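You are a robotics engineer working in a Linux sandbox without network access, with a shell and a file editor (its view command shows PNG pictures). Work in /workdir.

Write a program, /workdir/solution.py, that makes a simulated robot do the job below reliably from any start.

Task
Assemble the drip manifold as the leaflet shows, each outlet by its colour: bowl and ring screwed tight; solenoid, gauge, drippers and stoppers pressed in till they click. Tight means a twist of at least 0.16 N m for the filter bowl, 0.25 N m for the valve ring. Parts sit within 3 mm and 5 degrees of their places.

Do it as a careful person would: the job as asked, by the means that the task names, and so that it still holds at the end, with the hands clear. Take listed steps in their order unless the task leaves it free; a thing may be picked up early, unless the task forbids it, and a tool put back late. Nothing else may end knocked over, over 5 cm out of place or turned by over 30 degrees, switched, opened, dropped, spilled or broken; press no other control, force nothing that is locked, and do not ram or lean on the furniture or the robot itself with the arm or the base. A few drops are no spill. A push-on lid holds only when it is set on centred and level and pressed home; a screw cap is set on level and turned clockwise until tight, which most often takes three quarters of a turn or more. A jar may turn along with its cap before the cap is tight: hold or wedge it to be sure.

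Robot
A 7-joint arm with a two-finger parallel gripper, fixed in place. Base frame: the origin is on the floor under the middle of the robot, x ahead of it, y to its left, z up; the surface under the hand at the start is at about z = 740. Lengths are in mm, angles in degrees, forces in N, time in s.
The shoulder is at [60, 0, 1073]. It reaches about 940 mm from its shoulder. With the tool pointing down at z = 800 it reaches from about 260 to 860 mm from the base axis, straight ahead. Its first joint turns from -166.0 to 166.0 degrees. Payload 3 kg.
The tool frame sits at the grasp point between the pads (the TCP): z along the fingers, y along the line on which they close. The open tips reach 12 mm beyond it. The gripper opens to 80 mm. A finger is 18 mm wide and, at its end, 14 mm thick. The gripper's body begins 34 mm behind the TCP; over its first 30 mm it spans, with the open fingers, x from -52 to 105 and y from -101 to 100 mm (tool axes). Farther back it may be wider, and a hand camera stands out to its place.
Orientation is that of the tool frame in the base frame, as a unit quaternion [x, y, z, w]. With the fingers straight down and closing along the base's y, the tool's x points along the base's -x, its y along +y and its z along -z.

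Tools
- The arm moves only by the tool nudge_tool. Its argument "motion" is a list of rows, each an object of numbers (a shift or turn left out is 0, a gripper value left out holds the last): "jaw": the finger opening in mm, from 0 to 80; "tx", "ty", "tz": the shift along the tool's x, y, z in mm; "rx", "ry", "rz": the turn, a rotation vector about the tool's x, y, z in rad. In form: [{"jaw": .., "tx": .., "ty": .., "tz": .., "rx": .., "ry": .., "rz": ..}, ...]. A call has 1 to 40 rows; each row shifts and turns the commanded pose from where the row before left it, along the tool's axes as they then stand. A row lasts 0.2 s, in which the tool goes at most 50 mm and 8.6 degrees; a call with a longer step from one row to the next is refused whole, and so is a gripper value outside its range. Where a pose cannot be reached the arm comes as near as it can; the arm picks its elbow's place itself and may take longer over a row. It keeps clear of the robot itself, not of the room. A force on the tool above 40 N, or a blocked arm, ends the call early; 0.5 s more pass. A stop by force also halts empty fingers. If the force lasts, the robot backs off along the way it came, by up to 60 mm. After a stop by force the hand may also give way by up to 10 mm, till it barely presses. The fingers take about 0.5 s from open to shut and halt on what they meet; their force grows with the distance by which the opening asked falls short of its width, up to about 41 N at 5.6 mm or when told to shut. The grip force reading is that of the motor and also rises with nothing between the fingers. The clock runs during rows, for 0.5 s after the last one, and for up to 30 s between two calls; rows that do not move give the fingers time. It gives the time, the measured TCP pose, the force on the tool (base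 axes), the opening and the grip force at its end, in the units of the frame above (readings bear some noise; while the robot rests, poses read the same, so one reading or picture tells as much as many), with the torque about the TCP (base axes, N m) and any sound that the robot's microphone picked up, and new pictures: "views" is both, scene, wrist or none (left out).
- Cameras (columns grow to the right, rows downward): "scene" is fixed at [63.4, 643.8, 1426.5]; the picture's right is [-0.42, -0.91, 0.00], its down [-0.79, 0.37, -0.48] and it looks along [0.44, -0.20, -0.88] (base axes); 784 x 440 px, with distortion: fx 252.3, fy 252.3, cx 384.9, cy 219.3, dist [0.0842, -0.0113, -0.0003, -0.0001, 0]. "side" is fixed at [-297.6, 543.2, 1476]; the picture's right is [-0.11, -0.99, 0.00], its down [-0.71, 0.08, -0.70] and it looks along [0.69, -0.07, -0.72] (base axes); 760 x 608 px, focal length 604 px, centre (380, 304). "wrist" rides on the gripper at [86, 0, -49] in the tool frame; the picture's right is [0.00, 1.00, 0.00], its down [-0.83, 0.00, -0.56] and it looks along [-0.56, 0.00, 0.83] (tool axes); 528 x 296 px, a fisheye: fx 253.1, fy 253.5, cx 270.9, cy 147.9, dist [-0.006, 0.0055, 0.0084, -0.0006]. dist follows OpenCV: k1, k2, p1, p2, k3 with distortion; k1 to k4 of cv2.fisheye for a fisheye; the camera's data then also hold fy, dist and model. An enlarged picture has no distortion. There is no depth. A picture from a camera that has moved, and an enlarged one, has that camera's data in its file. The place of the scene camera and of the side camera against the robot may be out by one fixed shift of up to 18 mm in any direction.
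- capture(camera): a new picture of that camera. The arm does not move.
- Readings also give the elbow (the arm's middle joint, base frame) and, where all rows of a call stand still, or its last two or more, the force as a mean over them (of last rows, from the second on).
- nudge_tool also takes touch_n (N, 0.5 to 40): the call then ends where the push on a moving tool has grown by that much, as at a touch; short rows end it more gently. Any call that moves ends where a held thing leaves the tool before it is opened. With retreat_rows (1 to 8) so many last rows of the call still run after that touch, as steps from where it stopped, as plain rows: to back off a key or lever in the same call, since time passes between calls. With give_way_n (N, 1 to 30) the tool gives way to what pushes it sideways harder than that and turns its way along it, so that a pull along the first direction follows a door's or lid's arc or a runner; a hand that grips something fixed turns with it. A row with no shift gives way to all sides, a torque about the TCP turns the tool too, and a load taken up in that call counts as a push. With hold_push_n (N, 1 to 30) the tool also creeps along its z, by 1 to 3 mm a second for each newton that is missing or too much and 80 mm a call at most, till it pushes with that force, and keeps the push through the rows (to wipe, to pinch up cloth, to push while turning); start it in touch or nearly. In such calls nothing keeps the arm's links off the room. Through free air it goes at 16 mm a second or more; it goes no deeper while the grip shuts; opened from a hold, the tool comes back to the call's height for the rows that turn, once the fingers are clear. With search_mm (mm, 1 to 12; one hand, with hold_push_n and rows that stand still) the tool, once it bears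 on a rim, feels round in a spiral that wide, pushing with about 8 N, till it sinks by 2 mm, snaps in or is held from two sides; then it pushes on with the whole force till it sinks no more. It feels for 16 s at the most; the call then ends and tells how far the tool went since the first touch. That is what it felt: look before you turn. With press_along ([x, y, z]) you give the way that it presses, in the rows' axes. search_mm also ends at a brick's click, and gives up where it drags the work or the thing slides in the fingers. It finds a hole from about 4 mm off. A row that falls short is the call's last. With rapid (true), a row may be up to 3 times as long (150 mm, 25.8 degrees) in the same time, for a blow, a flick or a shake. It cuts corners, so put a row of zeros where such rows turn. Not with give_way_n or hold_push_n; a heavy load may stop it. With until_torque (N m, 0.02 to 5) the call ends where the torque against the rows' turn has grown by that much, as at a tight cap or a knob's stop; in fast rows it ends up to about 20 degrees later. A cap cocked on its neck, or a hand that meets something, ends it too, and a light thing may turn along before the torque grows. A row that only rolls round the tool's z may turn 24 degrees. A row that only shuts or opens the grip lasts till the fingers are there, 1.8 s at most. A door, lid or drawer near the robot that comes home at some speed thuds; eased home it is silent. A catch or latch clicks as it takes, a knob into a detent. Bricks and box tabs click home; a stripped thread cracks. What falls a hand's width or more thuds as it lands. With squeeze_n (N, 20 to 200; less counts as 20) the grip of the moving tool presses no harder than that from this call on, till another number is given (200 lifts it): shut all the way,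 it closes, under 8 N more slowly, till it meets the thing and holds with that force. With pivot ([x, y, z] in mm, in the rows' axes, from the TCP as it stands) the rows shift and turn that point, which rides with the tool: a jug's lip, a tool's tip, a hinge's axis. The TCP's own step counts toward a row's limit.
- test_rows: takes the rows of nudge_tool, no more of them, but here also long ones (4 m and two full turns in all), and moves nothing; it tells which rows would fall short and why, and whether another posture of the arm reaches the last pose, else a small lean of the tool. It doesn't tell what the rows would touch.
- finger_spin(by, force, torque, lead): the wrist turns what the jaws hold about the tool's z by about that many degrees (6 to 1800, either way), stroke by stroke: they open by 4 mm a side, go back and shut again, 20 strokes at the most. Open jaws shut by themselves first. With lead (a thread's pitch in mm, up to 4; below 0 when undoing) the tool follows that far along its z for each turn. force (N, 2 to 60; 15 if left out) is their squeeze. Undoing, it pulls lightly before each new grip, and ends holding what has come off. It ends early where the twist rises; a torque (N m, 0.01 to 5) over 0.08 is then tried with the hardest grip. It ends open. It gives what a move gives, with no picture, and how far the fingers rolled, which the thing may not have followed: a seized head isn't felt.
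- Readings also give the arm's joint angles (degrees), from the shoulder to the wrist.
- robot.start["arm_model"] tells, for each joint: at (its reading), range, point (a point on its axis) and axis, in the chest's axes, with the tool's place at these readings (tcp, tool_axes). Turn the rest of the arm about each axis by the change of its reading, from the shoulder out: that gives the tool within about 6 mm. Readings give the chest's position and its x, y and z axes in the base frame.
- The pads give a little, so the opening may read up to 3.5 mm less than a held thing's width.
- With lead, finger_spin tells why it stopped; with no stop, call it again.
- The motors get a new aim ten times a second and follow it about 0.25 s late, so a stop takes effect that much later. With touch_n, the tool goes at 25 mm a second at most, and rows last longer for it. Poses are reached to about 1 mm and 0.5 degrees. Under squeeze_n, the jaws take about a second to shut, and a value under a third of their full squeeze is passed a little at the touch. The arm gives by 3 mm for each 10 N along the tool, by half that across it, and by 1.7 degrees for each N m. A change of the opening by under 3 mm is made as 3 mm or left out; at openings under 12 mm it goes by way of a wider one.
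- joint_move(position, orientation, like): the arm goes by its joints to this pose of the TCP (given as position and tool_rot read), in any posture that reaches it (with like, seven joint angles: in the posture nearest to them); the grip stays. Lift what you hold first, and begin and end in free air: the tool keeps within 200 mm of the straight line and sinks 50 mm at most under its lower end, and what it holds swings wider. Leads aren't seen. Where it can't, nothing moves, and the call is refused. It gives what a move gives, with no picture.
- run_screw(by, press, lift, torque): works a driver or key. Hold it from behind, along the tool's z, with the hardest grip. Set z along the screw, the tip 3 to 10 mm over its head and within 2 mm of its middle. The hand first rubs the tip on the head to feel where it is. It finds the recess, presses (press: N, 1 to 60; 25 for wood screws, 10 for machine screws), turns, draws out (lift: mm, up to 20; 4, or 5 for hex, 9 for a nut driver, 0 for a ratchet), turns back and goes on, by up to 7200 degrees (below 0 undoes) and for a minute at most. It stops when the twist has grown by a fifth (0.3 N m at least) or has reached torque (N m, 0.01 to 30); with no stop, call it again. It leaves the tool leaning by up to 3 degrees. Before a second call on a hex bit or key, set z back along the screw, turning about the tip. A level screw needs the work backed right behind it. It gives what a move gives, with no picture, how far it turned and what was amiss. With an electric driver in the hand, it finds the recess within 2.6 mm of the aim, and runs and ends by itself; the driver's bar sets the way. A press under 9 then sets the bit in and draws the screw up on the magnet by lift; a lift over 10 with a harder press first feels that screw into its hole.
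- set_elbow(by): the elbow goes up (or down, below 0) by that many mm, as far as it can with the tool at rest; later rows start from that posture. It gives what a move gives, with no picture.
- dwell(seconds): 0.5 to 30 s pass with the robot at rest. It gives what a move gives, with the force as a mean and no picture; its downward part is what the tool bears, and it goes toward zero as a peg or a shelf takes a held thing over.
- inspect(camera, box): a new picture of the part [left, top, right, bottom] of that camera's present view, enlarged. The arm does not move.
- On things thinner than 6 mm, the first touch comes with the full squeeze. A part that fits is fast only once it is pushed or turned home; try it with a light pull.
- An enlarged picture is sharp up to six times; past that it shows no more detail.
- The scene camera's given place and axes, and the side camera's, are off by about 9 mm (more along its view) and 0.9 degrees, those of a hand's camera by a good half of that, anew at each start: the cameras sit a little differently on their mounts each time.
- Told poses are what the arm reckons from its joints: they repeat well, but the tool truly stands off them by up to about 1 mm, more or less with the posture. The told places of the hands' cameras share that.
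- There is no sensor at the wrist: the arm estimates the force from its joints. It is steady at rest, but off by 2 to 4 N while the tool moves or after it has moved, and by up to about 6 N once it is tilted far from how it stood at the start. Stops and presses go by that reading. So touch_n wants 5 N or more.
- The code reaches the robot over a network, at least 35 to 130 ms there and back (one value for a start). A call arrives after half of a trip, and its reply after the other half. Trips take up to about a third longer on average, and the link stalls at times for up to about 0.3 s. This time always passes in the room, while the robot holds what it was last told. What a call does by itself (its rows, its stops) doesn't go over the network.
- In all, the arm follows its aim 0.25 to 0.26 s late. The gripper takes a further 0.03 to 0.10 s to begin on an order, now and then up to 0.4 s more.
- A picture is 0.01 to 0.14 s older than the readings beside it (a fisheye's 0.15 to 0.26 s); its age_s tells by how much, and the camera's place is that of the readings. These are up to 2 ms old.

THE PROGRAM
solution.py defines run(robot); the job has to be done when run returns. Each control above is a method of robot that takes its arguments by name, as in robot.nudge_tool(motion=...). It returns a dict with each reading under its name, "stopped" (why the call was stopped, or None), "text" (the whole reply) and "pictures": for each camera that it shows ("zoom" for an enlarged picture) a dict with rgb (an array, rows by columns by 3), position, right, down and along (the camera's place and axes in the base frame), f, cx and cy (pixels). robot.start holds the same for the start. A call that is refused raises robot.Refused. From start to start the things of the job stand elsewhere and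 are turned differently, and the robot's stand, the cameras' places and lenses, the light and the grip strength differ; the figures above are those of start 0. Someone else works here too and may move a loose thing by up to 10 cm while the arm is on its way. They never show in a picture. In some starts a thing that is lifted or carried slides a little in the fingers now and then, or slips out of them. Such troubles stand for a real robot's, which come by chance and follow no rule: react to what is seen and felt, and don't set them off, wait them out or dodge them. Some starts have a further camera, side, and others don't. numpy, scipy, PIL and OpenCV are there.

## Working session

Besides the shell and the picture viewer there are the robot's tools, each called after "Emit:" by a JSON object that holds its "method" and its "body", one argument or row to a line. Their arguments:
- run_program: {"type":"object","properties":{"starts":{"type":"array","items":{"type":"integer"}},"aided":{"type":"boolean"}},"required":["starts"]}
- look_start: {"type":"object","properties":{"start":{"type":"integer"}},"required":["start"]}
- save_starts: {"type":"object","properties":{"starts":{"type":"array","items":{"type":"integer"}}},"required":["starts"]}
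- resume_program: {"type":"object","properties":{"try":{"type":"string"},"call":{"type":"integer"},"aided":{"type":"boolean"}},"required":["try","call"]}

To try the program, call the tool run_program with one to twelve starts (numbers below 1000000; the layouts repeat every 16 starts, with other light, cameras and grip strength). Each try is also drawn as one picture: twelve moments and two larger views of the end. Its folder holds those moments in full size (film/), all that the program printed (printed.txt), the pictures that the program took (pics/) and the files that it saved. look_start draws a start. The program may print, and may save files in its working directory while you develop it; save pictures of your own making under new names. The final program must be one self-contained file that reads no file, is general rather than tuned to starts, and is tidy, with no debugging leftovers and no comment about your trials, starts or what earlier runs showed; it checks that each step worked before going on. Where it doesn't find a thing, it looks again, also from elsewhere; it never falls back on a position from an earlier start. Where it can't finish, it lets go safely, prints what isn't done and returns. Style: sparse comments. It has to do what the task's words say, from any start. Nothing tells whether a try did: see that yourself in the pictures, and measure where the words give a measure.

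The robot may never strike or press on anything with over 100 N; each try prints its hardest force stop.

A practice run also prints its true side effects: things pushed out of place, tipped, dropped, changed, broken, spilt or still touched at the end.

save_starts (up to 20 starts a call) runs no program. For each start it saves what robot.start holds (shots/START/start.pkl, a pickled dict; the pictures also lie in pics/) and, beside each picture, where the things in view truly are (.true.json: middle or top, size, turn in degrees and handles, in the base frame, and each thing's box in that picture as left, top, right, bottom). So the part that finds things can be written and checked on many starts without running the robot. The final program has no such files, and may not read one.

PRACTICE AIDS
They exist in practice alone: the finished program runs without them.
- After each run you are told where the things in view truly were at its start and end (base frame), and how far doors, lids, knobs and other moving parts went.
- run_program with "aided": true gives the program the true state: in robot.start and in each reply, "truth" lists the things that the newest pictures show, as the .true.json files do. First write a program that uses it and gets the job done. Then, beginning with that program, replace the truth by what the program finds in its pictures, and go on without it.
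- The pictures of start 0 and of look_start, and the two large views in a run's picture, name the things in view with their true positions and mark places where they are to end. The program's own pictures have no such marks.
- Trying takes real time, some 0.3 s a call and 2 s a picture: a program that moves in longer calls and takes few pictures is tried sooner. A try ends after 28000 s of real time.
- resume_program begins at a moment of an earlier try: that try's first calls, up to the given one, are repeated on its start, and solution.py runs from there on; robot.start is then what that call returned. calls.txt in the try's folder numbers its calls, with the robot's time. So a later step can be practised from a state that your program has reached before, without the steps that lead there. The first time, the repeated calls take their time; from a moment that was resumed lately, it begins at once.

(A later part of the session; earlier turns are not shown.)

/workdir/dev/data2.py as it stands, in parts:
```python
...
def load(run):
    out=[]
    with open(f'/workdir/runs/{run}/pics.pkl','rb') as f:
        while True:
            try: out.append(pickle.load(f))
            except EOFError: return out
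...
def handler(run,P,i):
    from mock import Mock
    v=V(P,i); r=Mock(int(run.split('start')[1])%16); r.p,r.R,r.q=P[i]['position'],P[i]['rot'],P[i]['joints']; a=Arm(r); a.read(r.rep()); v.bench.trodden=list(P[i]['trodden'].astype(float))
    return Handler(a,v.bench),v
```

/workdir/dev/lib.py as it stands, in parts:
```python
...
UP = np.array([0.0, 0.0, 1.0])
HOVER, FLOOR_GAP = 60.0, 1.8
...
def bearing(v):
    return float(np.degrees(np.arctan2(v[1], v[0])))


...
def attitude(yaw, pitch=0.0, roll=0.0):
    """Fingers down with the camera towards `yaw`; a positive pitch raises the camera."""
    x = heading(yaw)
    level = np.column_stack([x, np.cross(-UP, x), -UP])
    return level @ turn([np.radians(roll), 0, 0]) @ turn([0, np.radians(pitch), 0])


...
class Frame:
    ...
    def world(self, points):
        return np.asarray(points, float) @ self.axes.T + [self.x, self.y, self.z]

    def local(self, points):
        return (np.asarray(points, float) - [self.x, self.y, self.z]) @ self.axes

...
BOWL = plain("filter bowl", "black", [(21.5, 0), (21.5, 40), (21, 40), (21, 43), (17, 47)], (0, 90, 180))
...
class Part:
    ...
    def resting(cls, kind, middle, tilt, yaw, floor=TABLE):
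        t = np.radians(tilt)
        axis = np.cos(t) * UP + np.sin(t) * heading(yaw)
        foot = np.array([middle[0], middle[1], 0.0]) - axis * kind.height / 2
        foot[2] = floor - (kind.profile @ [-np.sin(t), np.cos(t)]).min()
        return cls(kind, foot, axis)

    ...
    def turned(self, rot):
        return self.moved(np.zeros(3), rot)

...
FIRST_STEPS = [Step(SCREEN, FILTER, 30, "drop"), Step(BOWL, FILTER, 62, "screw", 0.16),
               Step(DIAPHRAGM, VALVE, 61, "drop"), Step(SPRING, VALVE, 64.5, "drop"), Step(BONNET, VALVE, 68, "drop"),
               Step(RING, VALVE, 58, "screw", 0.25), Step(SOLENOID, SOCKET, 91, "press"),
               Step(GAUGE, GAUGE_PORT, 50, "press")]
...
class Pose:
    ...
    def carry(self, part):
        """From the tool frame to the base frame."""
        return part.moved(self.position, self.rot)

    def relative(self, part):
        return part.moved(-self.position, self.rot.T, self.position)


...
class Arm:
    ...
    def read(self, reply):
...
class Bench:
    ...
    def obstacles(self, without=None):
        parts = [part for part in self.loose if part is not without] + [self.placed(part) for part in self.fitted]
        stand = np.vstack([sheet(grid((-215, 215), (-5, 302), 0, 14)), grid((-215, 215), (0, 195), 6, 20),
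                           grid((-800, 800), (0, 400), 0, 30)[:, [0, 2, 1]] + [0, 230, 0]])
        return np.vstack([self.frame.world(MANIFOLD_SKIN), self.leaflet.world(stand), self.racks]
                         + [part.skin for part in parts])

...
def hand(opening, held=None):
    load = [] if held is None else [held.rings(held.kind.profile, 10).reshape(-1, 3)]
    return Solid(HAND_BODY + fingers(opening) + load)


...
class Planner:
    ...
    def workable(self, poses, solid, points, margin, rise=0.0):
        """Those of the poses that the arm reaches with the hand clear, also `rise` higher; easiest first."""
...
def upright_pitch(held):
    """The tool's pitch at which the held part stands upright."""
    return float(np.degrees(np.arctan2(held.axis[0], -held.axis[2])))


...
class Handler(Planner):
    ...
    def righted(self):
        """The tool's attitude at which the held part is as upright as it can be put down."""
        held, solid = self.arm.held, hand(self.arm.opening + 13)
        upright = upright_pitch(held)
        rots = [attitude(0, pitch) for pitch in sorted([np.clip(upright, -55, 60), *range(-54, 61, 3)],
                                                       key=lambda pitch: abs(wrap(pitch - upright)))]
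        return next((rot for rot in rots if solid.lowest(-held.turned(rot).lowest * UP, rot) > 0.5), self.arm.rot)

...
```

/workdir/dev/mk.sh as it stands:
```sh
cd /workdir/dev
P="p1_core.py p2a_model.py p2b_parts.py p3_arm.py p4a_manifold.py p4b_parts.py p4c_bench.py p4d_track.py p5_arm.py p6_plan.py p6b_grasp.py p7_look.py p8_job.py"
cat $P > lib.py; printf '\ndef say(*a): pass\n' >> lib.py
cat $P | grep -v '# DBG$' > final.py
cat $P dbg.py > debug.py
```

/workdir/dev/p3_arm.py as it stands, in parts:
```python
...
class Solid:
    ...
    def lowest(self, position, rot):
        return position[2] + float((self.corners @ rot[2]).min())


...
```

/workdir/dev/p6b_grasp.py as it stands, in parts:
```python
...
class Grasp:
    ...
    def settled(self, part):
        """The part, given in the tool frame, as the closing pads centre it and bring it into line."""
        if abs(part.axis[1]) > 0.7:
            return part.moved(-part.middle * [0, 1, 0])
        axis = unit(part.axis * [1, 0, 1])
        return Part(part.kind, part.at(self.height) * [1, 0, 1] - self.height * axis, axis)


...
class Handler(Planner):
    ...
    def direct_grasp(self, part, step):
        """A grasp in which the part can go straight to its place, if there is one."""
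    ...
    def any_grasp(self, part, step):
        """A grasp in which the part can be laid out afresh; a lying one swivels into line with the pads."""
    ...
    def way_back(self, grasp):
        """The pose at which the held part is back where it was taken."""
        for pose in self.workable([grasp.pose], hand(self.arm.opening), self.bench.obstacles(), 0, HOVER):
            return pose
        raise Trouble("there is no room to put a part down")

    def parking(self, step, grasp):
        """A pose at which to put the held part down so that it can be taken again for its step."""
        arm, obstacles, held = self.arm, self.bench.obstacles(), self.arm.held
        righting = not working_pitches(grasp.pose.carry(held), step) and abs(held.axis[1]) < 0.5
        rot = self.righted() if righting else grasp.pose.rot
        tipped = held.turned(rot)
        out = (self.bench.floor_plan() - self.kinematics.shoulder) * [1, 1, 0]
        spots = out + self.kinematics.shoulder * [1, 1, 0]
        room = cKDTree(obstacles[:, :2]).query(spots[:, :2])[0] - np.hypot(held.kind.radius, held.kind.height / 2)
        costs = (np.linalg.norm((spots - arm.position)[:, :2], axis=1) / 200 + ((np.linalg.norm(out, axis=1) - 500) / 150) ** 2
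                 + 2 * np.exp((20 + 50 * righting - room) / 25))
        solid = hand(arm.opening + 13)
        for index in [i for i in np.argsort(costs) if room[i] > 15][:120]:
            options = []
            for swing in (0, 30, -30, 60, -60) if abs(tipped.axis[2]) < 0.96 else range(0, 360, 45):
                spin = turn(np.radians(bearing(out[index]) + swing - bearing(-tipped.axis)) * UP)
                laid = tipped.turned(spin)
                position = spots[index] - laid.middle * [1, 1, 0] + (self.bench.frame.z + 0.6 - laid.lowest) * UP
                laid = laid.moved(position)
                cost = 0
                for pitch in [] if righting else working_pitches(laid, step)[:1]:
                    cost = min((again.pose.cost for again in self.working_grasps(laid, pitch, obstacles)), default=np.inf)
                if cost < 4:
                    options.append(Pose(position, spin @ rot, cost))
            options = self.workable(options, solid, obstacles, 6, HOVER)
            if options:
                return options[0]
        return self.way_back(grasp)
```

```bash
cd /workdir/dev; cat p7_look.py p4c_bench.py dbg.py
```

```text
# ---------------------------------------------------------------- looking round

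class Scout:
    """Finds out, with the hand camera, where things are."""

    def __init__(self, arm, bench, planner):
        self.arm, self.bench, self.planner = arm, bench, planner
        self.surveys = 0

    @property
    def front(self):
        """The heading from the manifold to the robot's side of it."""
        return self.bench.frame.yaw - 90

    def look_at(self, point, *choices):
        for pose in self.planner.outlooks(point, *choices)[:2]:
            with suppress(Trouble):
                self.planner.travel(pose)
                return True
        return False

    def picture(self, point=None, size=None):
        """A view in which all but the loose parts is masked."""
        view = self.bench.mask(self.arm.picture(point, size))
        if self.arm.held:
            view.cover(self.arm.pose.carry(self.arm.held), 4)
        return view

    def find_manifold(self):
        kinematics = self.arm.kinematics
        ahead = bearing(self.arm.position - kinematics.shoulder)
        found = []
        for swing in (0, 30, -30, 60, -60):
            position = kinematics.shoulder * [1, 1, 0] + 470 * heading(ahead + swing) + (TABLE + 380) * UP
            rot = attitude(ahead + swing + 180, 18)
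            pose = Pose(position, rot, joints=kinematics.postures(position[None], rot[None])[0][0])
            if self.bench.frame is None:
                self.arm.swing(pose)
                self.arm.nudge([row()])
            else:
                self.planner.travel(pose)
            found.append(spot_manifold(self.arm.picture()))
            say('manifold', found[-1])  # DBG
            if found[-1][1] > 0.65 - 0.015 * len(self.bench.fitted):
                break
        frame, score = max(found, key=lambda spotted: spotted[1])
        if score < 0.35:
            raise Trouble("the manifold can't be found")
        return frame

    def read_leaflet(self):
        """Finds the leaflet and gives the outlets' colours."""
        bench = self.bench
        guess = bench.frame.nudged([-130, 210, 0])
        bench.leaflet = bench.frame.nudged([-130, 110, 0])
        for x, distance in ((-150, 420), (0, 380), (-60, 330), (-300, 420), (100, 420)):
            if self.look_at(bench.frame.world([x, 200, 80]), (distance, distance + 40), (-10, 0), [self.front]):
                leaflet, score = spot_leaflet(self.arm.picture(), guess)
                if score > 0.6:
                    bench.leaflet = leaflet
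                    colours = read_plan(self.arm.picture(leaflet.world(sheet(PLAN_DOTS.mean(0))), 130), leaflet)
                    say('leaflet', bench.frame.local(leaflet.world(UP)), score, colours)  # DBG
                    if colours:
                        return colours
        raise Trouble("the leaflet can't be read")

    def calibrate(self, spin):
        """Finds how the hand camera really sits, and its colour cast, from views of the outlets."""
        bench, views = self.bench, []
        for swing, pitch, distance in ((0, 30, 300), (0, 0, 200), (70, 22, 210), (-70, 22, 210)):
            middle = bench.frame.world(65 * UP)
            if self.look_at(middle, distance + np.array([0, 30, 60]), (pitch, pitch - 8), self.front + spin + swing * np.array([1, 0.8])):
                views.append(self.arm.picture(middle, 210))
        bench.frame, self.arm.mount = fit_mount(views, bench.frame)
        top = views[0].project(bench.frame.world(grid((-70, 70), (-5, 5), 55, 5)))
        grey = np.median(views[0].sample(views[0].image, top), 0)
        self.arm.gain = self.arm.gain * grey.mean() / grey
        say('calibrated', bench.frame, self.arm.mount, self.arm.gain)  # DBG

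    def close_up(self, part):
        return self.arm.picture(part.middle, 1.4 * max(part.kind.height, 2 * part.kind.radius) + 25)

    def port_view(self, point, size):
        """An enlarged view in which the fitted and held parts are masked."""
        view = self.arm.picture(point, size)
        for part in self.bench.fitted:
            if part.kind is not BONNET and part.kind is not RING:
                view.cover(self.bench.placed(part), 0.5)
        if self.arm.held:
            view.cover(self.arm.pose.carry(self.arm.held), 1.5)
        return view

    def realign(self):
        """Measures anew where the manifold stands, looking for it from afar if it has moved much."""
        bench = self.bench
        for attempt in range(3):
            if attempt:
                bench.frame = replace(self.find_manifold(), z=bench.frame.z)
            ports = [port for port in (GAUGE_PORT, *OUTLETS) if bench.is_open(port)]
            middle = bench.frame.world(np.mean([port.top for port in ports], 0))
            if self.look_at(middle, (230, 260), (25, 15, 5)):
                view = self.port_view(middle, 240)
                frame, score = match_ports(view, bench.frame, ports, 17, 10 if len(ports) > 2 else 1)
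                frame, support = fit_rims(view, frame, ports, [3, 3, 1.5, 0.5])
                say('realign', bench.frame.local(frame.world(np.zeros(3))), frame.yaw - bench.frame.yaw, score / len(ports), support, view.number)  # DBG
                shown = view.shows(view.project(frame.world([port.top for port in ports]))).sum()
                if support > 14 * max(shown, 0.6 * len(ports)):
                    bench.frame = replace(frame, z=bench.frame.z)
                    return
        raise Trouble("the manifold's ports can't be made out")

    def study(self, place):
        return self.bench.learn(self.picture(place, 125), place)

    def scan(self, but=None):
        """Brings what is known of the loose things up to date with what the camera sees now."""
        view = self.picture()
        self.bench.note_racks(view)
        for place in self.bench.doubts(view):
            if but is None or length(place - but) > 1:
                self.study(place)

    def survey(self):
        """Looks over the whole bench, each time from other places."""
        self.bench.blemishes = []
        shift, spin = ((0, 0), (130, 40), (-65, -40))[self.surveys % 3]
        self.surveys += 1
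        stations = [(x, -120) for x in (-470, -210, 50, 310)] + [(x, 130) for x in (310, 50, -210, -470)]
        for x, y in stations:
            point = self.bench.frame.world([x + shift, y, 0])
            if self.look_at(point, (340, 380, 420), (30, 20, 10, 0), self.front + spin + np.array([0, -20, 20])):
                self.scan()
        say('survey', len(self.bench.loose), 't', self.arm.reply['time'])  # DBG

    def search(self, point):
        """Looks round a place from two sides."""
        self.bench.blemishes = []
        for side in (0, 180):
            if self.look_at(np.array([*point[:2], TABLE]), (300, 340), (30, 20, 10, 0), self.front + side + np.arange(-60, 61, 30)):
                self.scan()


# ---------------------------------------------------------------- seeing the leaflet and the racks

SHEET_LEAN = np.radians(30)
PLAN_DOTS = np.array([(160.8, 46.3) + 0.367 * outlet.top[:2] for outlet in OUTLETS])


def sheet(places):
    """From the leaflet's own coordinates (along and up the sheet) to its frame under the lower edge."""
    u, v = np.moveaxis(np.asarray(places, float)[..., :2], -1, 0)
    return np.stack([u, v * np.sin(SHEET_LEAN), 4 + v * np.cos(SHEET_LEAN)], -1)


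def spot_leaflet(view, front):
    """The leaflet's frame, looked for behind the frame `front`, and a score."""
    warm = warmth(blur(view.image, 0.7))
    wood = np.percentile(warm[warm > np.median(warm)], 40)
    paper = ramp(wood - warm, 0.15, 0.3) * ramp(view.image.mean(2) / np.median(view.image), 0.45, 0.7)
    sides = [(side * 210, v, side, 0) for side in (-1, 1) for v in range(10, 200, 15)]
    border = np.array(sides + [(u, 0, 0, -1) for u in range(-200, 201, 16)])

    def scores(changes, gap):
        frames = [front.nudged(change) for change in changes]
        rims = sheet([border[:, :2] - gap * border[:, 2:], border[:, :2] + gap * border[:, 2:]])
        pixels = view.project([frame.world(rims) for frame in frames])
        inner, outer = np.moveaxis(view.sample(blur(paper, max(0.5, gap / 6)), pixels), 1, 0)
        return ((inner - outer) * view.shows(pixels).all(1)).mean(1)

    best = np.zeros(3)
    for spans, count, gap in (((300, 150, 24), (31, 19, 9), 22), ((24, 18, 6), (9, 9, 9), 8), ((6, 5, 1.5), (7, 7, 7), 3)):
        changes = best + list(itertools.product(*[np.linspace(-s, s, n) for s, n in zip(spans, count)]))
        found = scores(changes, gap)
        best = changes[found.argmax()]
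    return front.nudged(best), float(found.max())


def read_plan(view, leaflet):
    """The colour of each outlet in the leaflet's picture from above, or None if it can't be read."""
    image = blur(view.image, view.scale(leaflet.world(sheet(PLAN_DOTS[0]))) * 0.6) + 3
    shifts = square(12, 0.5).reshape(-1, 1, 1, 3)[..., :2]
    dots, around = (view.sample(image, view.project(leaflet.world(sheet(PLAN_DOTS[:, None] + shifts + r * circle(8)[:, :2]))))
                    for r in (1.7, 5.2))
    contrast = np.log(dots.mean(2) / np.median(around, 2))
    contrast = contrast[contrast.mean((1, 2)).argmin()]
    if contrast.mean(1).max() > -0.25:
        return None
    tint = contrast - contrast.mean(1, keepdims=True)
    colours = [("red", "green", "blue")[t.argmax()] if t.max() > 0.13 else "black" for t in tint]
    return colours if all(colours.count(colour) == 2 for colour in FITTINGS) else None


def spot_racks(view):
    """Points on top of the wooden racks, which are told by their rows of holes."""
    dark = ((view.colours["shade"] < 0.66) & (view.hidden == 0)).astype(np.uint8)
    _, _, stats, middles = cv2.connectedComponentsWithStats(dark)
    holes = []
    for area, hole in zip(stats[1:, cv2.CC_STAT_AREA], view.on_level(middles[1:] + 0.5, TABLE + 18) if len(stats) > 1 else []):
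        rim = view.project(hole + 12 * circle(12))
        if (view.sight(hole) > 0.25 and 18 < area / view.scale(hole) ** 2 < 170 and view.shows(rim, 2).all()
                and (view.sample(view.colours["wood"] * view.colours["shade"], rim) > 0.8).all()):
            holes.append(hole)
    tops = [np.zeros((0, 3))]
    for a, b in itertools.combinations(holes, 2):
        for pitch, rim in ((42, 23), (58, 31)):
            if abs(length(b - a) - pitch) < 2.5:
                tops.append(Frame(*a[:2], bearing(b - a)).world(grid((-rim, pitch + rim), (-rim, rim), 18, 9)))
    return np.vstack(tops)


# ---- DEBUG
import re as _re, time as _time, pickle as _pickle, traceback as _tb
np.set_printoptions(precision=1, suppress=True, linewidth=200)
_log = open('log.txt', 'w')
def say(*a): print(*a, file=_log, flush=True)
def _brief(r):
    keep = [l for l in r['text'].split('\n') if not _re.match(r'(tool_rot|elbow|chest|joints allow|joint angles|stopped|truth)', l)]
    return '; '.join(keep).replace('contact_', '').replace('gripper_', '').replace('position', 'p').replace('mean force', 'mf').replace('grip_force', 'g').replace('time: ', 't')
_call = Arm.call
def _logged(self, control, **a):
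    s = _call(self, control, **a)
    if (s and 'torque' not in s and 'search_mm' not in a) or (self.reply.get('heard') and 'snap' not in str(self.reply['heard'])):
        say('    CALL', control[0], len(a.get('motion', [])), _brief(self.reply)[:200], '|', (s or '')[:200])
    return s
Arm.call = _logged
_pics = open('pics.pkl', 'wb'); _n = [0]; _fit = [None]; _truth = [None]
class _Spy:
    def __init__(self, robot): self._robot = robot
    def __getattr__(self, name):
        thing = getattr(self._robot, name)
        if name not in ('capture', 'inspect'): return thing
        def spied(**a):
            r = thing(**a); t = r.get('truth'); _truth[0] = t['things'] if isinstance(t, dict) else t
            return r
        return spied
_picture = Arm.picture
def _kept(self, point=None, size=None):
    v = _picture(self, point, size); f = _fit[0]; b = f.bench
    pic = dict(v.picture); pic['rgb'] = cv2.imencode('.jpg', np.ascontiguousarray(pic['rgb']), [cv2.IMWRITE_JPEG_QUALITY, 98, cv2.IMWRITE_JPEG_SAMPLING_FACTOR, cv2.IMWRITE_JPEG_SAMPLING_FACTOR_444])[1]
    P = lambda p: p and (p.kind.name, p.foot, p.axis, p.score, p.sight)
    F = lambda f: f and (f.x, f.y, f.yaw, f.z)
    _pickle.dump(dict(picture=pic, position=self.position, rot=self.rot, joints=self.joints, opening=self.opening, mount=self.mount, gain=self.gain, time=self.reply['time'], point=point, truth=_truth[0],
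                      held=P(self.held), frame=F(b.frame), leaflet=F(b.leaflet), loose=[P(p) for p in b.loose], fitted=[P(p) for p in b.fitted], racks=b.racks.astype(np.float16), trodden=np.array(b.trodden, np.float16),
                      why='<'.join(s.name for s in _tb.extract_stack()[-2:-7:-1])), _pics); _pics.flush()
    v.number = _n[0]; _n[0] += 1
    return v
Arm.picture = _kept
_init = Fitter.__init__
def _noted(self, robot): _fit[0] = self; _init(self, _Spy(robot))
Fitter.__init__ = _noted
RESUME = None
_prepare = Fitter.prepare
def _resumed(self):
    if not RESUME: return _prepare(self)
    with open(f'/workdir/runs/{RESUME[0]}/pics.pkl', 'rb') as f:
        for _ in range(RESUME[1] + 1): p = _pickle.load(f)
    K = {k.name: k for k in KINDS}; PP = lambda t: Part(K[t[0]], *t[1:]); a, b = self.arm, self.bench
    a.mount, a.gain, b.frame, b.leaflet, b.racks = p['mount'], p['gain'], Frame(*p['frame']), Frame(*p['leaflet']), p['racks'].astype(float)
    b.loose, b.fitted = [PP(t) for t in p['loose']], [PP(t) for t in p['fitted']]
    b.trodden = list(p['trodden'].astype(float)) if 'trodden' in p else [q.middle for q in b.loose]
    colours = 'green red blue black red blue black green'.split()
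    return (FIRST_STEPS + [Step(FITTINGS[c], o, 55, 'press') for c, o in zip(colours, OUTLETS)])[len(b.fitted):][:RESUME[2]]
Fitter.prepare = _resumed
DROP = 0
_pick = Fitter.pick; _dropped = set()
def _clumsy(self, part, grasp):
    _pick(self, part, grasp); arm = self.arm; n = len(self.bench.fitted)
    if DROP and n not in _dropped and n < DROP:
        _dropped.add(n); rng = np.random.default_rng(int(abs(arm.position).sum() * 10))
        arm.glide(arm.pose.raised(25)); spin = [rng.uniform(-.5, .5), rng.uniform(-.35, .7), 0]
        arm.line(Pose(arm.position, arm.rot @ turn(spin))); arm.jaws(80); arm.nudge([row()] * 3); arm.line(Pose(arm.position, grasp.pose.rot)); arm.jaws(0)
        raise Trouble('TEST DROP')
Fitter.pick = _clumsy
_learn = Bench.learn
def _told(self, view, place):
    best = _learn(self, view, place)
    if best and _truth[0] and DROP:
        T = [t for t in _truth[0] if 'centre' in t and length((np.array(t['centre']) - best.middle)[:2]) < 15]
        if not T or abs(T[0].get('tilt', 0) - best.tilt) > 10: say('    WRONG?', best.kind.name, round(best.tilt), [(t['name'], t.get('tilt')) for t in T], view.number)
    return best
Bench.learn = _told
_run = run
def run(robot):
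    try: _run(robot)
    except Exception: say(_tb.format_exc()); raise
    finally: say('END t', _fit[0].arm.reply['time'], 'pics', _n[0], 'cpu %.0f' % _time.process_time(), 'fitted', len(_fit[0].bench.fitted))
```

```bash
cd /workdir/dev; grep -v "learn \[" ../runs/019_start77/log.txt | cut -c1-200 | tail -n +4 | head -70; echo; echo =========; grep -v "learn \[" ../runs/019_start79/log.txt | cut -c1-200 | grep -A45 "== .*spring"
```

```text
calibrated Frame(x=np.float64(467.8225367217806), y=np.float64(381.16888277869157), yaw=np.float64(314.9908810016989), z=np.float64(739.4249101102718)) [ -0.4  -2.3 -12.6  -0.4   0.3   0.4] [1. 1. 1.]
    WRONG? gauge 47 [('pressure gauge', 0)] 29
survey 16 t 60.4
== filter screen t 60.4
 pick filter screen [-356.3   22.    35. ] tilt 0 pitch 0 cost 0.1 t 60.4
  seen [ 0.5 -0.8  0.1] 0.1
  in hand [ 0.6  0.  62.3] w 23.8 47
    CALL n 1 t76.1; p: [231.6, 647.9, 886.8]; force: [-1.6, -0.8, -1.8]; mf: [-1.61, -0.74, -2.19]; moment: [0.17, -0.36, -0.04]; width: 79.9; g: 0.0; heard: thud | 
  TROUBLE TEST DROP t 81.6
  LOST at [-355.7   21.3  147.3]
 pick filter screen [-357.8   10.2   12. ] tilt 90 pitch 53 cost 17.8 t 94.1
  seen [ 0.8 -0.3  0. ] 0.2
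  in hand [  9.8 -28.4  20.4] w 22.1 55
     sink 0.0 [-0.3 -0.1] [ 2.8 -0.7 -1.3] 
  parked [-159.4 -163.3   12.7] tilt 90
 pick filter screen [-159.1 -162.5   11.9] tilt 90 pitch 47 cost 6.2 t 131.1
  seen [ 0.  -0.1  0. ] 0.1
  in hand [22.3 -0.  30.4] w 22.1 67
     sink -0.1 [0.5 0.3] [-1.5 -1.2  0.5] 
  parked [  48.3 -192.1   35.5] tilt 0
 pick filter screen [  48.4 -191.4   35.1] tilt 0 pitch 0 cost 1.3 t 173.4
  seen [-0.  -0.1  0.1] 0.4
  in hand [-0.6  0.  62. ] w 23.8 75
  track [ 0.2 -0.2  0. ] score 0.62/0.61 n390 76
  port [-0.   0.2  0. ] score 0.81 22 1 77
  aim yaw -70 cost 0.4 lift 0 [ 68.  20.   1. 114.  -0.  45.   4.]
     sink 32.5 [-0.  -0.5] [-0.2 -0.9  3.1] 
     sink 27.5 [-0.  -0.6] [-0.3 -0.2  3.8] 
     sink 19.8 [-0.  -0.4] [ 0.  -0.2  3.1] 
     sink 14.9 [-0.1  0.1] [-0.8  0.4  3.1] 
     sink 4.7 [-0.2  0.1] [-0.3 -0.2  3.8] 
     sink 0.2 [-0.2 -0.4] [2.6 0.3 4.2] 
  home? [-0.1 -0.1  0.9] tilt 1.3 score 0.52 agree 0.51 78
== filter bowl t 224.2
 pick filter bowl [-236.1 -135.8   23.4] tilt 0 pitch 0 cost 0.3 t 224.2
  seen [-0.2  0.5  0.1] 0.5
  in hand [-0.1  0.  33.3] w 42.2 84
    CALL n 3 t241.1; p: [204.1, 453.4, 858.3]; force: [1.0, -0.6, -1.4]; mf: [1.0, -0.58, -1.34]; moment: [0.11, 0.22, -0.03]; width: 79.9; g: 0.0; heard: thud | 
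  TROUBLE TEST DROP t 243.1
  LOST at [-237.  -135.1  118.4]
survey 14 t 284.1
survey 14 t 307.4
survey 14 t 333.9
survey 14 t 359.9
END t 361.2 pics 153 cpu 46 fitted 1

=========
== spring t 411.2
 pick spring [-125.1 -174.5    8.9] tilt 0 pitch 0 cost 0.4 t 411.2
  seen [ 0.3  0.  -0.1] 0.1
  in hand [ 0.2 -0.  21.4] w 17.6 104
    CALL n 1 t429.2; p: [325.5, 347.2, 845.7]; force: [1.7, 1.1, -0.3]; mf: [1.77, 1.06, -0.36]; moment: [-0.21, 0.33, 0.01]; width: 79.6; g: 0.0; heard: thud | 
  TROUBLE TEST DROP t 435.5
  LOST at [-125.8 -174.2  105.8]
survey 12 t 472.4
survey 12 t 498.1
survey 12 t 527.5
survey 12 t 551.0
END t 552.1 pics 167 cpu 51 fitted 3
```

```bash
cd /workdir/dev; cat p2a_model.py; sed -n 1,138p p2b_parts.py; cat data2.py
```

```text
# ---------------------------------------------------------------- the manifold

@dataclass(eq=False)
class Port:
    """A chamfered bore. The manifold's frame lies on the bench under the outlets, with x along the flow."""
    top: np.ndarray
    radius: float

    def at(self, height):
        return np.array([*self.top[:2], height])


FILTER = Port(np.array([-260.0, 0, 70]), 12.8)
VALVE = Port(np.array([-182.0, 0, 68]), 20.4)
SOCKET = Port(np.array([-182.0, 0, 100]), 6.2)
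GAUGE_PORT = Port(np.array([-116.0, 0, 62]), 5.2)
OUTLETS = [Port(np.array([x, y, 66.0]), 4.2) for y in (21, -21) for x in (-60, -20, 20, 60)]


# ---------------------------------------------------------------- the parts

@dataclass(eq=False)
class Kind:
    """A turned part. `bands` are (radius, height, colour up to the next band), from its foot up.

    `rests` are the tilts at which it can lie; `marks` are discs (radius, height, colour, side that shows them).
    """
    name: str
    bands: list
    rests: tuple
    marks: tuple = ()

    def __post_init__(self):
        self.profile = np.array([band[:2] for band in self.bands], float)
        self.colours = [band[2] if len(band) > 2 else None for band in self.bands]
        self.radius, self.height = self.profile.max(0)
        self.palette = set(self.colours) - {None}


def dripper(colour):
    outline = [(3, 0), (4, 1), (4, 11), (9, 11), (10, 12), (10, 24), (8, 26), (2, 26), (2, 31), (2.8, 31), (1.8, 36)]
    return Kind(colour + " dripper", [(r, h, colour) for r, h in outline], (90, 0))


def plain(name, colour, outline, rests, marks=()):
    return Kind(name, [(r, h, colour) for r, h in outline], rests, marks)


SCREEN = Kind("filter screen", [(11, 0, "yellow"), (12, 1, "yellow"), (12, 8), (11.6, 8, "grey"), (11.6, 61.5),
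                                (12, 61.5, "yellow"), (12, 69, "yellow"), (11, 70)], (0, 90))
BOWL = plain("filter bowl", "black", [(21.5, 0), (21.5, 40), (21, 40), (21, 43), (17, 47)], (0, 90, 180))
DIAPHRAGM = plain("diaphragm", "red", [(20, 0), (20, 3), (6, 3), (6, 17), (5, 18)], (0, 135, 180))
SPRING = plain("spring", "grey", [(7.8, 0), (8.7, 0.9), (8.7, 17.1), (7.8, 18)], (0, 90), ((6.6, 18, None, 1),))
BONNET = plain("bonnet", "green", [(24.3, 0), (24.3, 2.4), (23.7, 3), (16, 3), (16, 20), (14, 22), (11, 22),
                                   (11, 31.3), (10.3, 32)], (0, 115, 180))
RING = plain("valve ring", "white", [(29.8, 0), (29.8, 14.5), (29.3, 14.5), (29.3, 17.2), (28.5, 18)], (0, 90, 180),
             ((16.8, 17, "hole", 1), (16.8, 15, "hole", -1)))
SOLENOID = Kind("solenoid", [(5, 0, "yellow"), (6, 1, "yellow"), (6, 9), (13, 9, "yellow"), (13, 15),
                             (13.5, 15, "black"), (13.5, 45, "black"), (11.5, 47), (5, 47, "black"), (5, 50)], (90, 0, 180))
GAUGE = Kind("gauge", [(4, 0, "yellow"), (5, 1, "yellow"), (5, 12), (7.6, 12, "yellow"), (7.6, 19), (18, 19, "steel"),
                       (20, 21, "steel"), (20, 34, "grey"), (19, 35)], (0, 47, 90, 180), ((18.5, 35.3, "white", 1),))
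STOPPER = plain("black stopper", "black", [(3, 0), (4, 1), (4, 11), (9, 11), (10, 12), (10, 22), (8.5, 23.5)],
                (0, 90, 61, 180))
FITTINGS = {"red": dripper("red"), "green": dripper("green"), "blue": dripper("blue"), "black": STOPPER}
KINDS = [SCREEN, BOWL, DIAPHRAGM, SPRING, BONNET, RING, SOLENOID, GAUGE, *FITTINGS.values()]


@dataclass(eq=False)
class Part:
    kind: Kind
    foot: np.ndarray
    axis: np.ndarray
    score: float = 0.0
    sight: float = 0.0

    @classmethod
    def resting(cls, kind, middle, tilt, yaw, floor=TABLE):
        t = np.radians(tilt)
        axis = np.cos(t) * UP + np.sin(t) * heading(yaw)
        foot = np.array([middle[0], middle[1], 0.0]) - axis * kind.height / 2
        foot[2] = floor - (kind.profile @ [-np.sin(t), np.cos(t)]).min()
        return cls(kind, foot, axis)

    def at(self, height):
        return self.foot + height * self.axis

    @property
    def middle(self):
        return self.at(self.kind.height / 2)

    @property
    def tilt(self):
        return angle_between(self.axis, UP)

    @property
    def lowest(self):
        return self.foot[2] + (self.kind.profile @ [-length(self.axis[:2]), self.axis[2]]).min()

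    def moved(self, shift, rot=np.eye(3), pivot=np.zeros(3)):
        return Part(self.kind, pivot + shift + rot @ (self.foot - pivot), rot @ self.axis, self.score, self.sight)

    def turned(self, rot):
        return self.moved(np.zeros(3), rot)

    def facing(self, direction):
        """The same part; end for end if both ends are alike and its axis then lies nearer to `direction`."""
        if self.kind in (SCREEN, SPRING) and self.axis @ direction < 0:
            return Part(self.kind, self.at(self.kind.height), -self.axis, self.score, self.sight)
        return self

    def clearance(self, points):
        """How far points lie outside the part; not above zero inside it."""
        outline = np.vstack([[0, 0], self.kind.profile, [0, self.kind.height]])
        canvas = np.ones((1000, 1000), np.uint8)
        cv2.fillPoly(canvas, [np.round((outline + [0, 10]) * 10).astype(np.int32)], 0)
        height = (points - self.foot) @ self.axis
        radius = np.linalg.norm(points - self.foot - height[..., None] * self.axis, axis=-1)
        distances = cv2.distanceTransform(canvas, cv2.DIST_L2, 5) / 10
        return map_coordinates(distances, [(height + 10) * 10, radius * 10], order=1, mode="nearest")

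    def rings(self, profile, count):
        around = circle(count)[:, :2] @ np.array(across(self.axis))
        return self.foot + profile[:, None, 1:] * self.axis + profile[:, None, :1] * around

    @cached_property
    def skin(self):
        spacing = 4.0
        closed = np.vstack([[0, 0], self.kind.profile, [0, self.kind.height]])
        dense = np.vstack([np.linspace(a, b, int(length(b - a) / spacing) + 2)[1:] for a, b in zip(closed, closed[1:])])
        return np.vstack([self.rings(row[None], max(1, int(np.ceil(2 * np.pi * row[0] / spacing))))[0] for row in dense])


@dataclass(eq=False)
class Step:
    """A part, its port, the height of its foot when it is home, and how it gets there."""
    kind: Kind
    port: Port
    seat: float
    way: str
    twist: float = 0.0

    @property
    def home(self):
        return Part(self.kind, self.port.at(self.seat), UP)


FIRST_STEPS = [Step(SCREEN, FILTER, 30, "drop"), Step(BOWL, FILTER, 62, "screw", 0.16),
               Step(DIAPHRAGM, VALVE, 61, "drop"), Step(SPRING, VALVE, 64.5, "drop"), Step(BONNET, VALVE, 68, "drop"),
               Step(RING, VALVE, 58, "screw", 0.25), Step(SOLENOID, SOCKET, 91, "press"),
               Step(GAUGE, GAUGE_PORT, 50, "press")]
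# For each kind: the height of the pads' middle on it, its width there, and the squeeze.
HOLDS = {SCREEN: (59, 24, 30), BOWL: (30, 43, 200), DIAPHRAGM: (20, 12, 30), SPRING: (17.5, 17.4, 20),
         BONNET: (18, 32, 200), RING: (14, 59.6, 200), SOLENOID: (30, 27, 200), GAUGE: (26, 40, 200),
         **{kind: (18.5, 20, 200) for kind in FITTINGS.values()}, STOPPER: (17, 20, 200)}
FALLEN_HOLDS = {DIAPHRAGM: (1.5, 40, 20), SPRING: (9, 17.4, 20), RING: (9, 59.6, 200), SCREEN: (35, 23.2, 30)}
from data import *
KN={k.name:k for k in KINDS}
def load(run):
    out=[]
    with open(f'/workdir/runs/{run}/pics.pkl','rb') as f:
        while True:
            try: out.append(pickle.load(f))
            except EOFError: return out
def PP(t): return t and Part(KN[t[0]],*t[1:])
def V(P,i):
    p=dict(P[i]); p['picture']=dict(p['picture'],rgb=cv2.imdecode(p['picture']['rgb'],1)); v=view_of(p); v.number=i; v.pose=Pose(p['position'],p['rot']); v.held=PP(p['held']); v.point=p['point']
    b=v.bench=Bench(); b.frame=p['frame'] and Frame(*p['frame']); b.leaflet=p['leaflet'] and Frame(*p['leaflet']); b.loose=[PP(t) for t in p['loose']]; b.fitted=[PP(t) for t in p['fitted']]; b.racks=p['racks'].astype(float)
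    return v
def draw(v,parts=(),label=None,cols=((0,255,255),(255,0,255),(255,255,0))):
    im=bgr(v)
    for p,c in zip(parts,cols):
        for u in contour(v,p)[1]: cv2.circle(im,tuple(map(int,u*8-4)),6,c,-1,cv2.LINE_AA,3)
    cv2.putText(im,str(v.number if label is None else label),(5,22),0,.7,(255,255,255),2); return im
def handler(run,P,i):
    from mock import Mock
    v=V(P,i); r=Mock(int(run.split('start')[1])%16); r.p,r.R,r.q=P[i]['position'],P[i]['rot'],P[i]['joints']; a=Arm(r); a.read(r.rep()); v.bench.trodden=list(P[i]['trodden'].astype(float))
    return Handler(a,v.bench),v
```

```bash
cd /workdir/dev; export OMP_NUM_THREADS=1 OPENBLAS_NUM_THREADS=1; cat p3_arm.py; cat > t21.py <<'E'
from data2 import *
run='019_start66'; P=load(run)
h,v=handler(run,P,79)
print(v.held.foot,v.held.axis,P[78]['opening'], upright_pitch(v.held))
h.arm.held=v.held; h.arm.opening=43.4
rot=h.righted(); print(np.degrees(np.arcsin(rot[2,0])), v.held.turned(rot).tilt)
solid=hand(56.4)
for p in range(-54,61,6):
    r=attitude(0,p); t=v.held.turned(r); print(p, round(t.tilt), round(solid.lowest(-t.lowest*UP,r),1))
E
python3 t21.py
```

```text
# ---------------------------------------------------------------- the robot's body

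def prism(outline, y0, y1):
    return np.array([(x, y, z) for x, z in outline for y in (y0, y1)], float)


HAND_BODY = [
    prism([(-19, -34), (19, -34), (32, -92), (32, -104), (-32, -104), (-32, -92)], -103, 103),
    prism([(94, -48), (109, -69), (88, -83), (74, -61)], -13, 13),
    prism([(80, -62), (86, -72), (30, -98), (27, -86)], -6, 6),
    prism([(-29, -44), (-52, -44), (-52, -88), (-29, -88)], -23, 23),
    np.vstack([circle(8) * 50 + [0, 0, -100], circle(8) * 54 + [0, 0, -295]]),
    prism([(-38, -105), (38, -105), (38, -145), (-38, -145)], -92, 92),
]


def fingers(opening):
    half = opening / 2
    pad = prism([(-9, -6), (9, -6), (9, 12), (-9, 12)], half, half + 14.3)
    bend = [(9.5, -5.5), (14.3, -5.5), (25.5, -22), (25.5, -34), (10, -34), (10, -22)]
    crank = np.array([(x, half + y, z) for y, z in bend for x in (-10.5, 10.5)])
    return [piece * [1, side, 1] for piece in (pad, crank) for side in (1, -1)]


class Solid:
    """Convex pieces in the tool frame."""

    def __init__(self, pieces):
        self.corners = np.vstack(pieces)
        faces = [np.unique(ConvexHull(p).equations.round(5), axis=0) for p in pieces]
        self.faces = np.vstack(faces).astype(np.float32)
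        self.first = np.cumsum([0] + [len(f) for f in faces[:-1]])

    def gap(self, position, rot, points):
        if not len(points):
            return np.inf
        local = ((points - position) @ rot).astype(np.float32)
        outside = self.faces[:, :3] @ local.T + self.faces[:, 3:]
        return float(np.maximum.reduceat(outside, self.first, axis=0).min())

    def lowest(self, position, rot):
        return position[2] + float((self.corners @ rot[2]).min())


class Kinematics:
    def __init__(self, start):
        model = start["arm_model"]
        chest, axes = np.array(start["chest position"]), np.array(start["chest axes"])
        self.zero = np.radians(model["at"])
        self.low, self.high = np.radians(model["range"]).T
        self.points = np.array(model["point"]) @ axes + chest
        self.axes = unit(np.array(model["axis"]) @ axes)
        self.tcp = np.array(start["position"], float)
        self.tool = Rotation.from_quat(start["tool_rot"]).as_matrix()
        self.shoulder = self.points[1]
        self.skews = np.cross(np.eye(3), self.axes[:, None])

    def forward(self, q):
        rot, shift = np.tile(np.eye(3), (len(q), 1, 1)), np.zeros((len(q), 3))
        points, axes = [], []
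        for i, skew in enumerate(self.skews):
            points.append(rot @ self.points[i] + shift)
            axes.append(rot @ self.axes[i])
            a = (q[:, i] - self.zero[i])[:, None, None]
            rot = rot @ (np.eye(3) + np.sin(a) * skew + (1 - np.cos(a)) * (skew @ skew))
            shift = points[-1] - rot @ self.points[i]
        return rot @ self.tcp + shift, rot @ self.tool, np.stack(points, 1), np.stack(axes, 1)

    def solve(self, positions, rots, seeds, rounds=40):
        """Joint angles for a batch of poses, and which of the poses they reach."""
        q = np.array(seeds, float)
        spare = np.radians(3)
        for step in range(rounds + 1):
            at, rot, points, axes = self.forward(q)
            error = np.hstack([(positions - at) / 300, turn_vector(rots @ rot.transpose(0, 2, 1))])
            if step == rounds:
                return q, np.linalg.norm(error, axis=1) < 0.003
            jac = np.concatenate([np.cross(axes, at[:, None] - points) / 300, axes], 2)
            inverse = jac @ np.linalg.inv(jac.transpose(0, 2, 1) @ jac + 4e-4 * np.eye(6))
            ease = 0.25 * (np.exp((self.low - q) / 0.25) - np.exp((q - self.high) / 0.25))
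            ease[:, 2] -= 0.1 * q[:, 2]
            ease *= step < rounds - 8
            error -= np.einsum("nji,nj->ni", jac, ease)
            move = np.einsum("nji,ni->nj", inverse, error) + ease
            move *= 0.4 / np.maximum(np.abs(move).max(1, keepdims=True), 0.4)
            q = np.clip(q + move, self.low + spare, self.high - spare)

    def strain(self, q):
        """How awkward postures are: near joint limits, stretched out, or with the elbow swung."""
        room = np.degrees(np.minimum(q - self.low, self.high - q))
        d = np.degrees(q)
        return (np.exp(-(room - 3) / 9).sum(1) * 4 + np.exp(-(d[:, 3] - 27) / 10) * 3
                + (d[:, 2] / 60) ** 2 + (d[:, 4] / 120) ** 2)

    def postures(self, positions, rots):
        """The easiest posture for each pose and its strain, which is infinite out of reach."""
        starts = [(0, 0, 60, 0), (0, 0, 60, -150), (0, 0, 60, 90), (0, 70, 40, -60), (0, -70, 40, 0),
                  (25, -70, 40, -170), (-25, 70, 40, -170)]
        out = positions - self.shoulder
        seeds = np.array([[[np.degrees(np.arctan2(o[1], o[0])) - q3, 25, q3, 100, q5, q6, q7]
                           for o in out] for q3, q5, q6, q7 in starts]).reshape(-1, 7)
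        count = len(starts)
        q, reached = self.solve(np.tile(positions, (count, 1)), np.tile(rots, (count, 1, 1)), np.radians(seeds))
        strain = np.where(reached & (q[:, 3] > np.radians(27)), self.strain(q), np.inf).reshape(count, -1)
        best, each = strain.argmin(0), np.arange(len(positions))
        return q.reshape(count, -1, 7)[best, each], strain[best, each]
[ 24.49  -0.   -14.85] [-0.8  0.   0.6] 43.4 -127.1668352487534
-39.0 88.16683524875708
-54 73 -16.2
-48 79 -8.4
-42 85 -0.5
-36 91 8.3
-30 97 10.8
-24 103 12.0
-18 109 13.2
-12 115 14.2
-6 121 15.1
0 127 15.9
6 133 14.5
12 139 13.4
18 145 12.4
24 151 11.2
30 157 9.9
36 163 8.5
42 169 7.0
48 175 5.4
54 179 2.6
60 173 -2.9
```

```bash
cd /workdir/dev; export OMP_NUM_THREADS=1 OPENBLAS_NUM_THREADS=1; python3 - <<'E'
s=open('p6b_grasp.py').read()
s=s.replace("""            for swing in (0, 30, -30, 60, -60) if abs(tipped.axis[2]) < 0.96 else range(0, 360, 45):""","""            for swing in range(0, 360, 45) if righting or abs(tipped.axis[2]) > 0.96 else (0, 30, -30, 60, -60):""")
s=s.replace("""                cost = 0
                for pitch in []""","""                cost = (righting and laid.tilt > 45) * (1 - np.cos(np.radians(swing)))
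                for pitch in []""")
s=s.replace("""        for pose in self.workable([grasp.pose], hand(self.arm.opening), self.bench.obstacles(), 0, HOVER):
""","""        self.shunned.append(grasp.pose)
        for pose in self.workable([grasp.pose], hand(self.arm.opening), self.bench.obstacles(), 0, HOVER):
""")
open('p6b_grasp.py','w').write(s)
E
sh mk.sh; cat > t21.py <<'E'
from data2 import *
import time
run='019_start66'; P=load(run)
h,v=handler(run,P,79)
h.arm.held=v.held; h.arm.opening=43.4
g=Grasp(Pose(P[78]['position'],P[78]['rot']),30,43,200)
t=time.time(); pose=h.parking(FIRST_STEPS[1],g); print(time.time()-t)
laid=pose.carry(v.held); print(h.bench.frame.local(laid.middle),laid.tilt,pose.cost,np.degrees(pose.joints).round())
laid=Part.resting(BOWL,laid.middle,90,bearing(laid.axis)); h.bench.loose.append(laid); h.arm.held=None
g=h.any_grasp(laid,FIRST_STEPS[1]); print(np.degrees(np.arcsin(g.pose.rot[2,0])),g.pose.cost)
h.arm.held=g.pose.relative(laid); h.bench.loose.remove(laid)
pose=h.parking(FIRST_STEPS[1],g);laid=pose.carry(h.arm.held); print(h.bench.frame.local(laid.middle),laid.tilt,pose.cost,np.degrees(pose.joints).round())
# other kinds upside down
for st in FIRST_STEPS[2:]:
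    k=st.kind
    for tilt in k.rests:
        if tilt==0: continue
        part=Part.resting(k,h.bench.frame.world([-200,-150,0]),tilt,40); trail=[tilt]
        for n in range(4):
            h.arm.held=None; h.bench.loose.append(part)
            if h.direct_grasp(part,st): trail.append('direct'); h.bench.loose.remove(part); break
            g=h.any_grasp(part,st); h.bench.loose.remove(part)
            if not g: trail.append('none'); break
            h.arm.held=g.settled(g.pose.relative(part)); h.arm.opening=g.width
            pose=h.parking(st,g); laid=pose.carry(h.arm.held); trail.append((round(np.degrees(np.arcsin(g.pose.rot[2,0]))),round(np.degrees(np.arcsin(pose.rot[2,0]))),round(laid.tilt)))
            part=Part.resting(k,laid.middle,min(k.rests,key=lambda r:abs(r-laid.tilt)),bearing(laid.axis))
        print(k.name,trail)
E
python3 t21.py
```

```text
0.0932466983795166
[-396.3    44.44   22.84] 88.16683524875708 3.266260531519045 [105.  63. -38.  74.  -5.  58. 104.]
-28.0 8.852531766107184
[-396.3    44.44   27.24] 9.21775701719084 0.44525453159895684 [ 90.  56.  -8.  78. -61.  66. -53.]
diaphragm [135, (42, -36, 57), 'direct']
diaphragm [180, (10, -36, 134), (-20, 54, 61), 'direct']
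spring [90, 'none']
bonnet [115, 'none']
bonnet [180, 'none']
valve ring [90, (42, -36, 12), 'direct']
valve ring [180, (42, -42, 96), (-28, 51, 11), 'direct']
solenoid [90, 'none']
solenoid [180, 'none']
gauge [47, 'none']
gauge [90, 'none']
gauge [180, (0, 60, 120), (0, 0, 90), 'direct']
```

```bash
cd /workdir/dev; export OMP_NUM_THREADS=1 OPENBLAS_NUM_THREADS=1; sed -i 's/^# other kinds upside down/h.bench.loose=[p for p in h.bench.loose if length(p.middle-h.bench.frame.world([-200,-150,0]))>110]; h.bench.racks=h.bench.racks[np.linalg.norm(h.bench.racks-h.bench.frame.world([-200,-150,0]),axis=1)>100]/; s/for st in FIRST_STEPS\[2:\]:/for st in FIRST_STEPS[2:]+[Step(FITTINGS[c],OUTLETS[1],55,"press") for c in ("red","black")]:/' t21.py; python3 t21.py
```

```text
0.10505914688110352
[-396.3    44.44   22.84] 88.16683524875708 3.266260531519045 [105.  63. -38.  74.  -5.  58. 104.]
-28.0 8.852531766107184
[-396.3    44.44   27.24] 9.21775701719084 0.44525453159895684 [ 90.  56.  -8.  78. -61.  66. -53.]
diaphragm [135, (42, -36, 57), 'direct']
diaphragm [180, (53, -39, 88), (53, -36, 46), 'direct']
spring [90, (37, -33, 20), 'direct']
bonnet [115, (37, -42, 36), 'direct']
bonnet [180, (53, -42, 85), (53, -39, 23), 'direct']
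valve ring [90, (42, -36, 12), 'direct']
valve ring [180, (53, -42, 85), (47, -33, 10), 'direct']
solenoid [90, 'direct']
solenoid [180, (53, -33, 94), 'direct']
gauge [47, 'direct']
gauge [90, 'direct']
gauge [180, (53, -39, 88), 'direct']
red dripper [90, 'direct']
black stopper [90, 'direct']
black stopper [61, 'direct']
black stopper [180, (20, -36, 124), 'direct']
```

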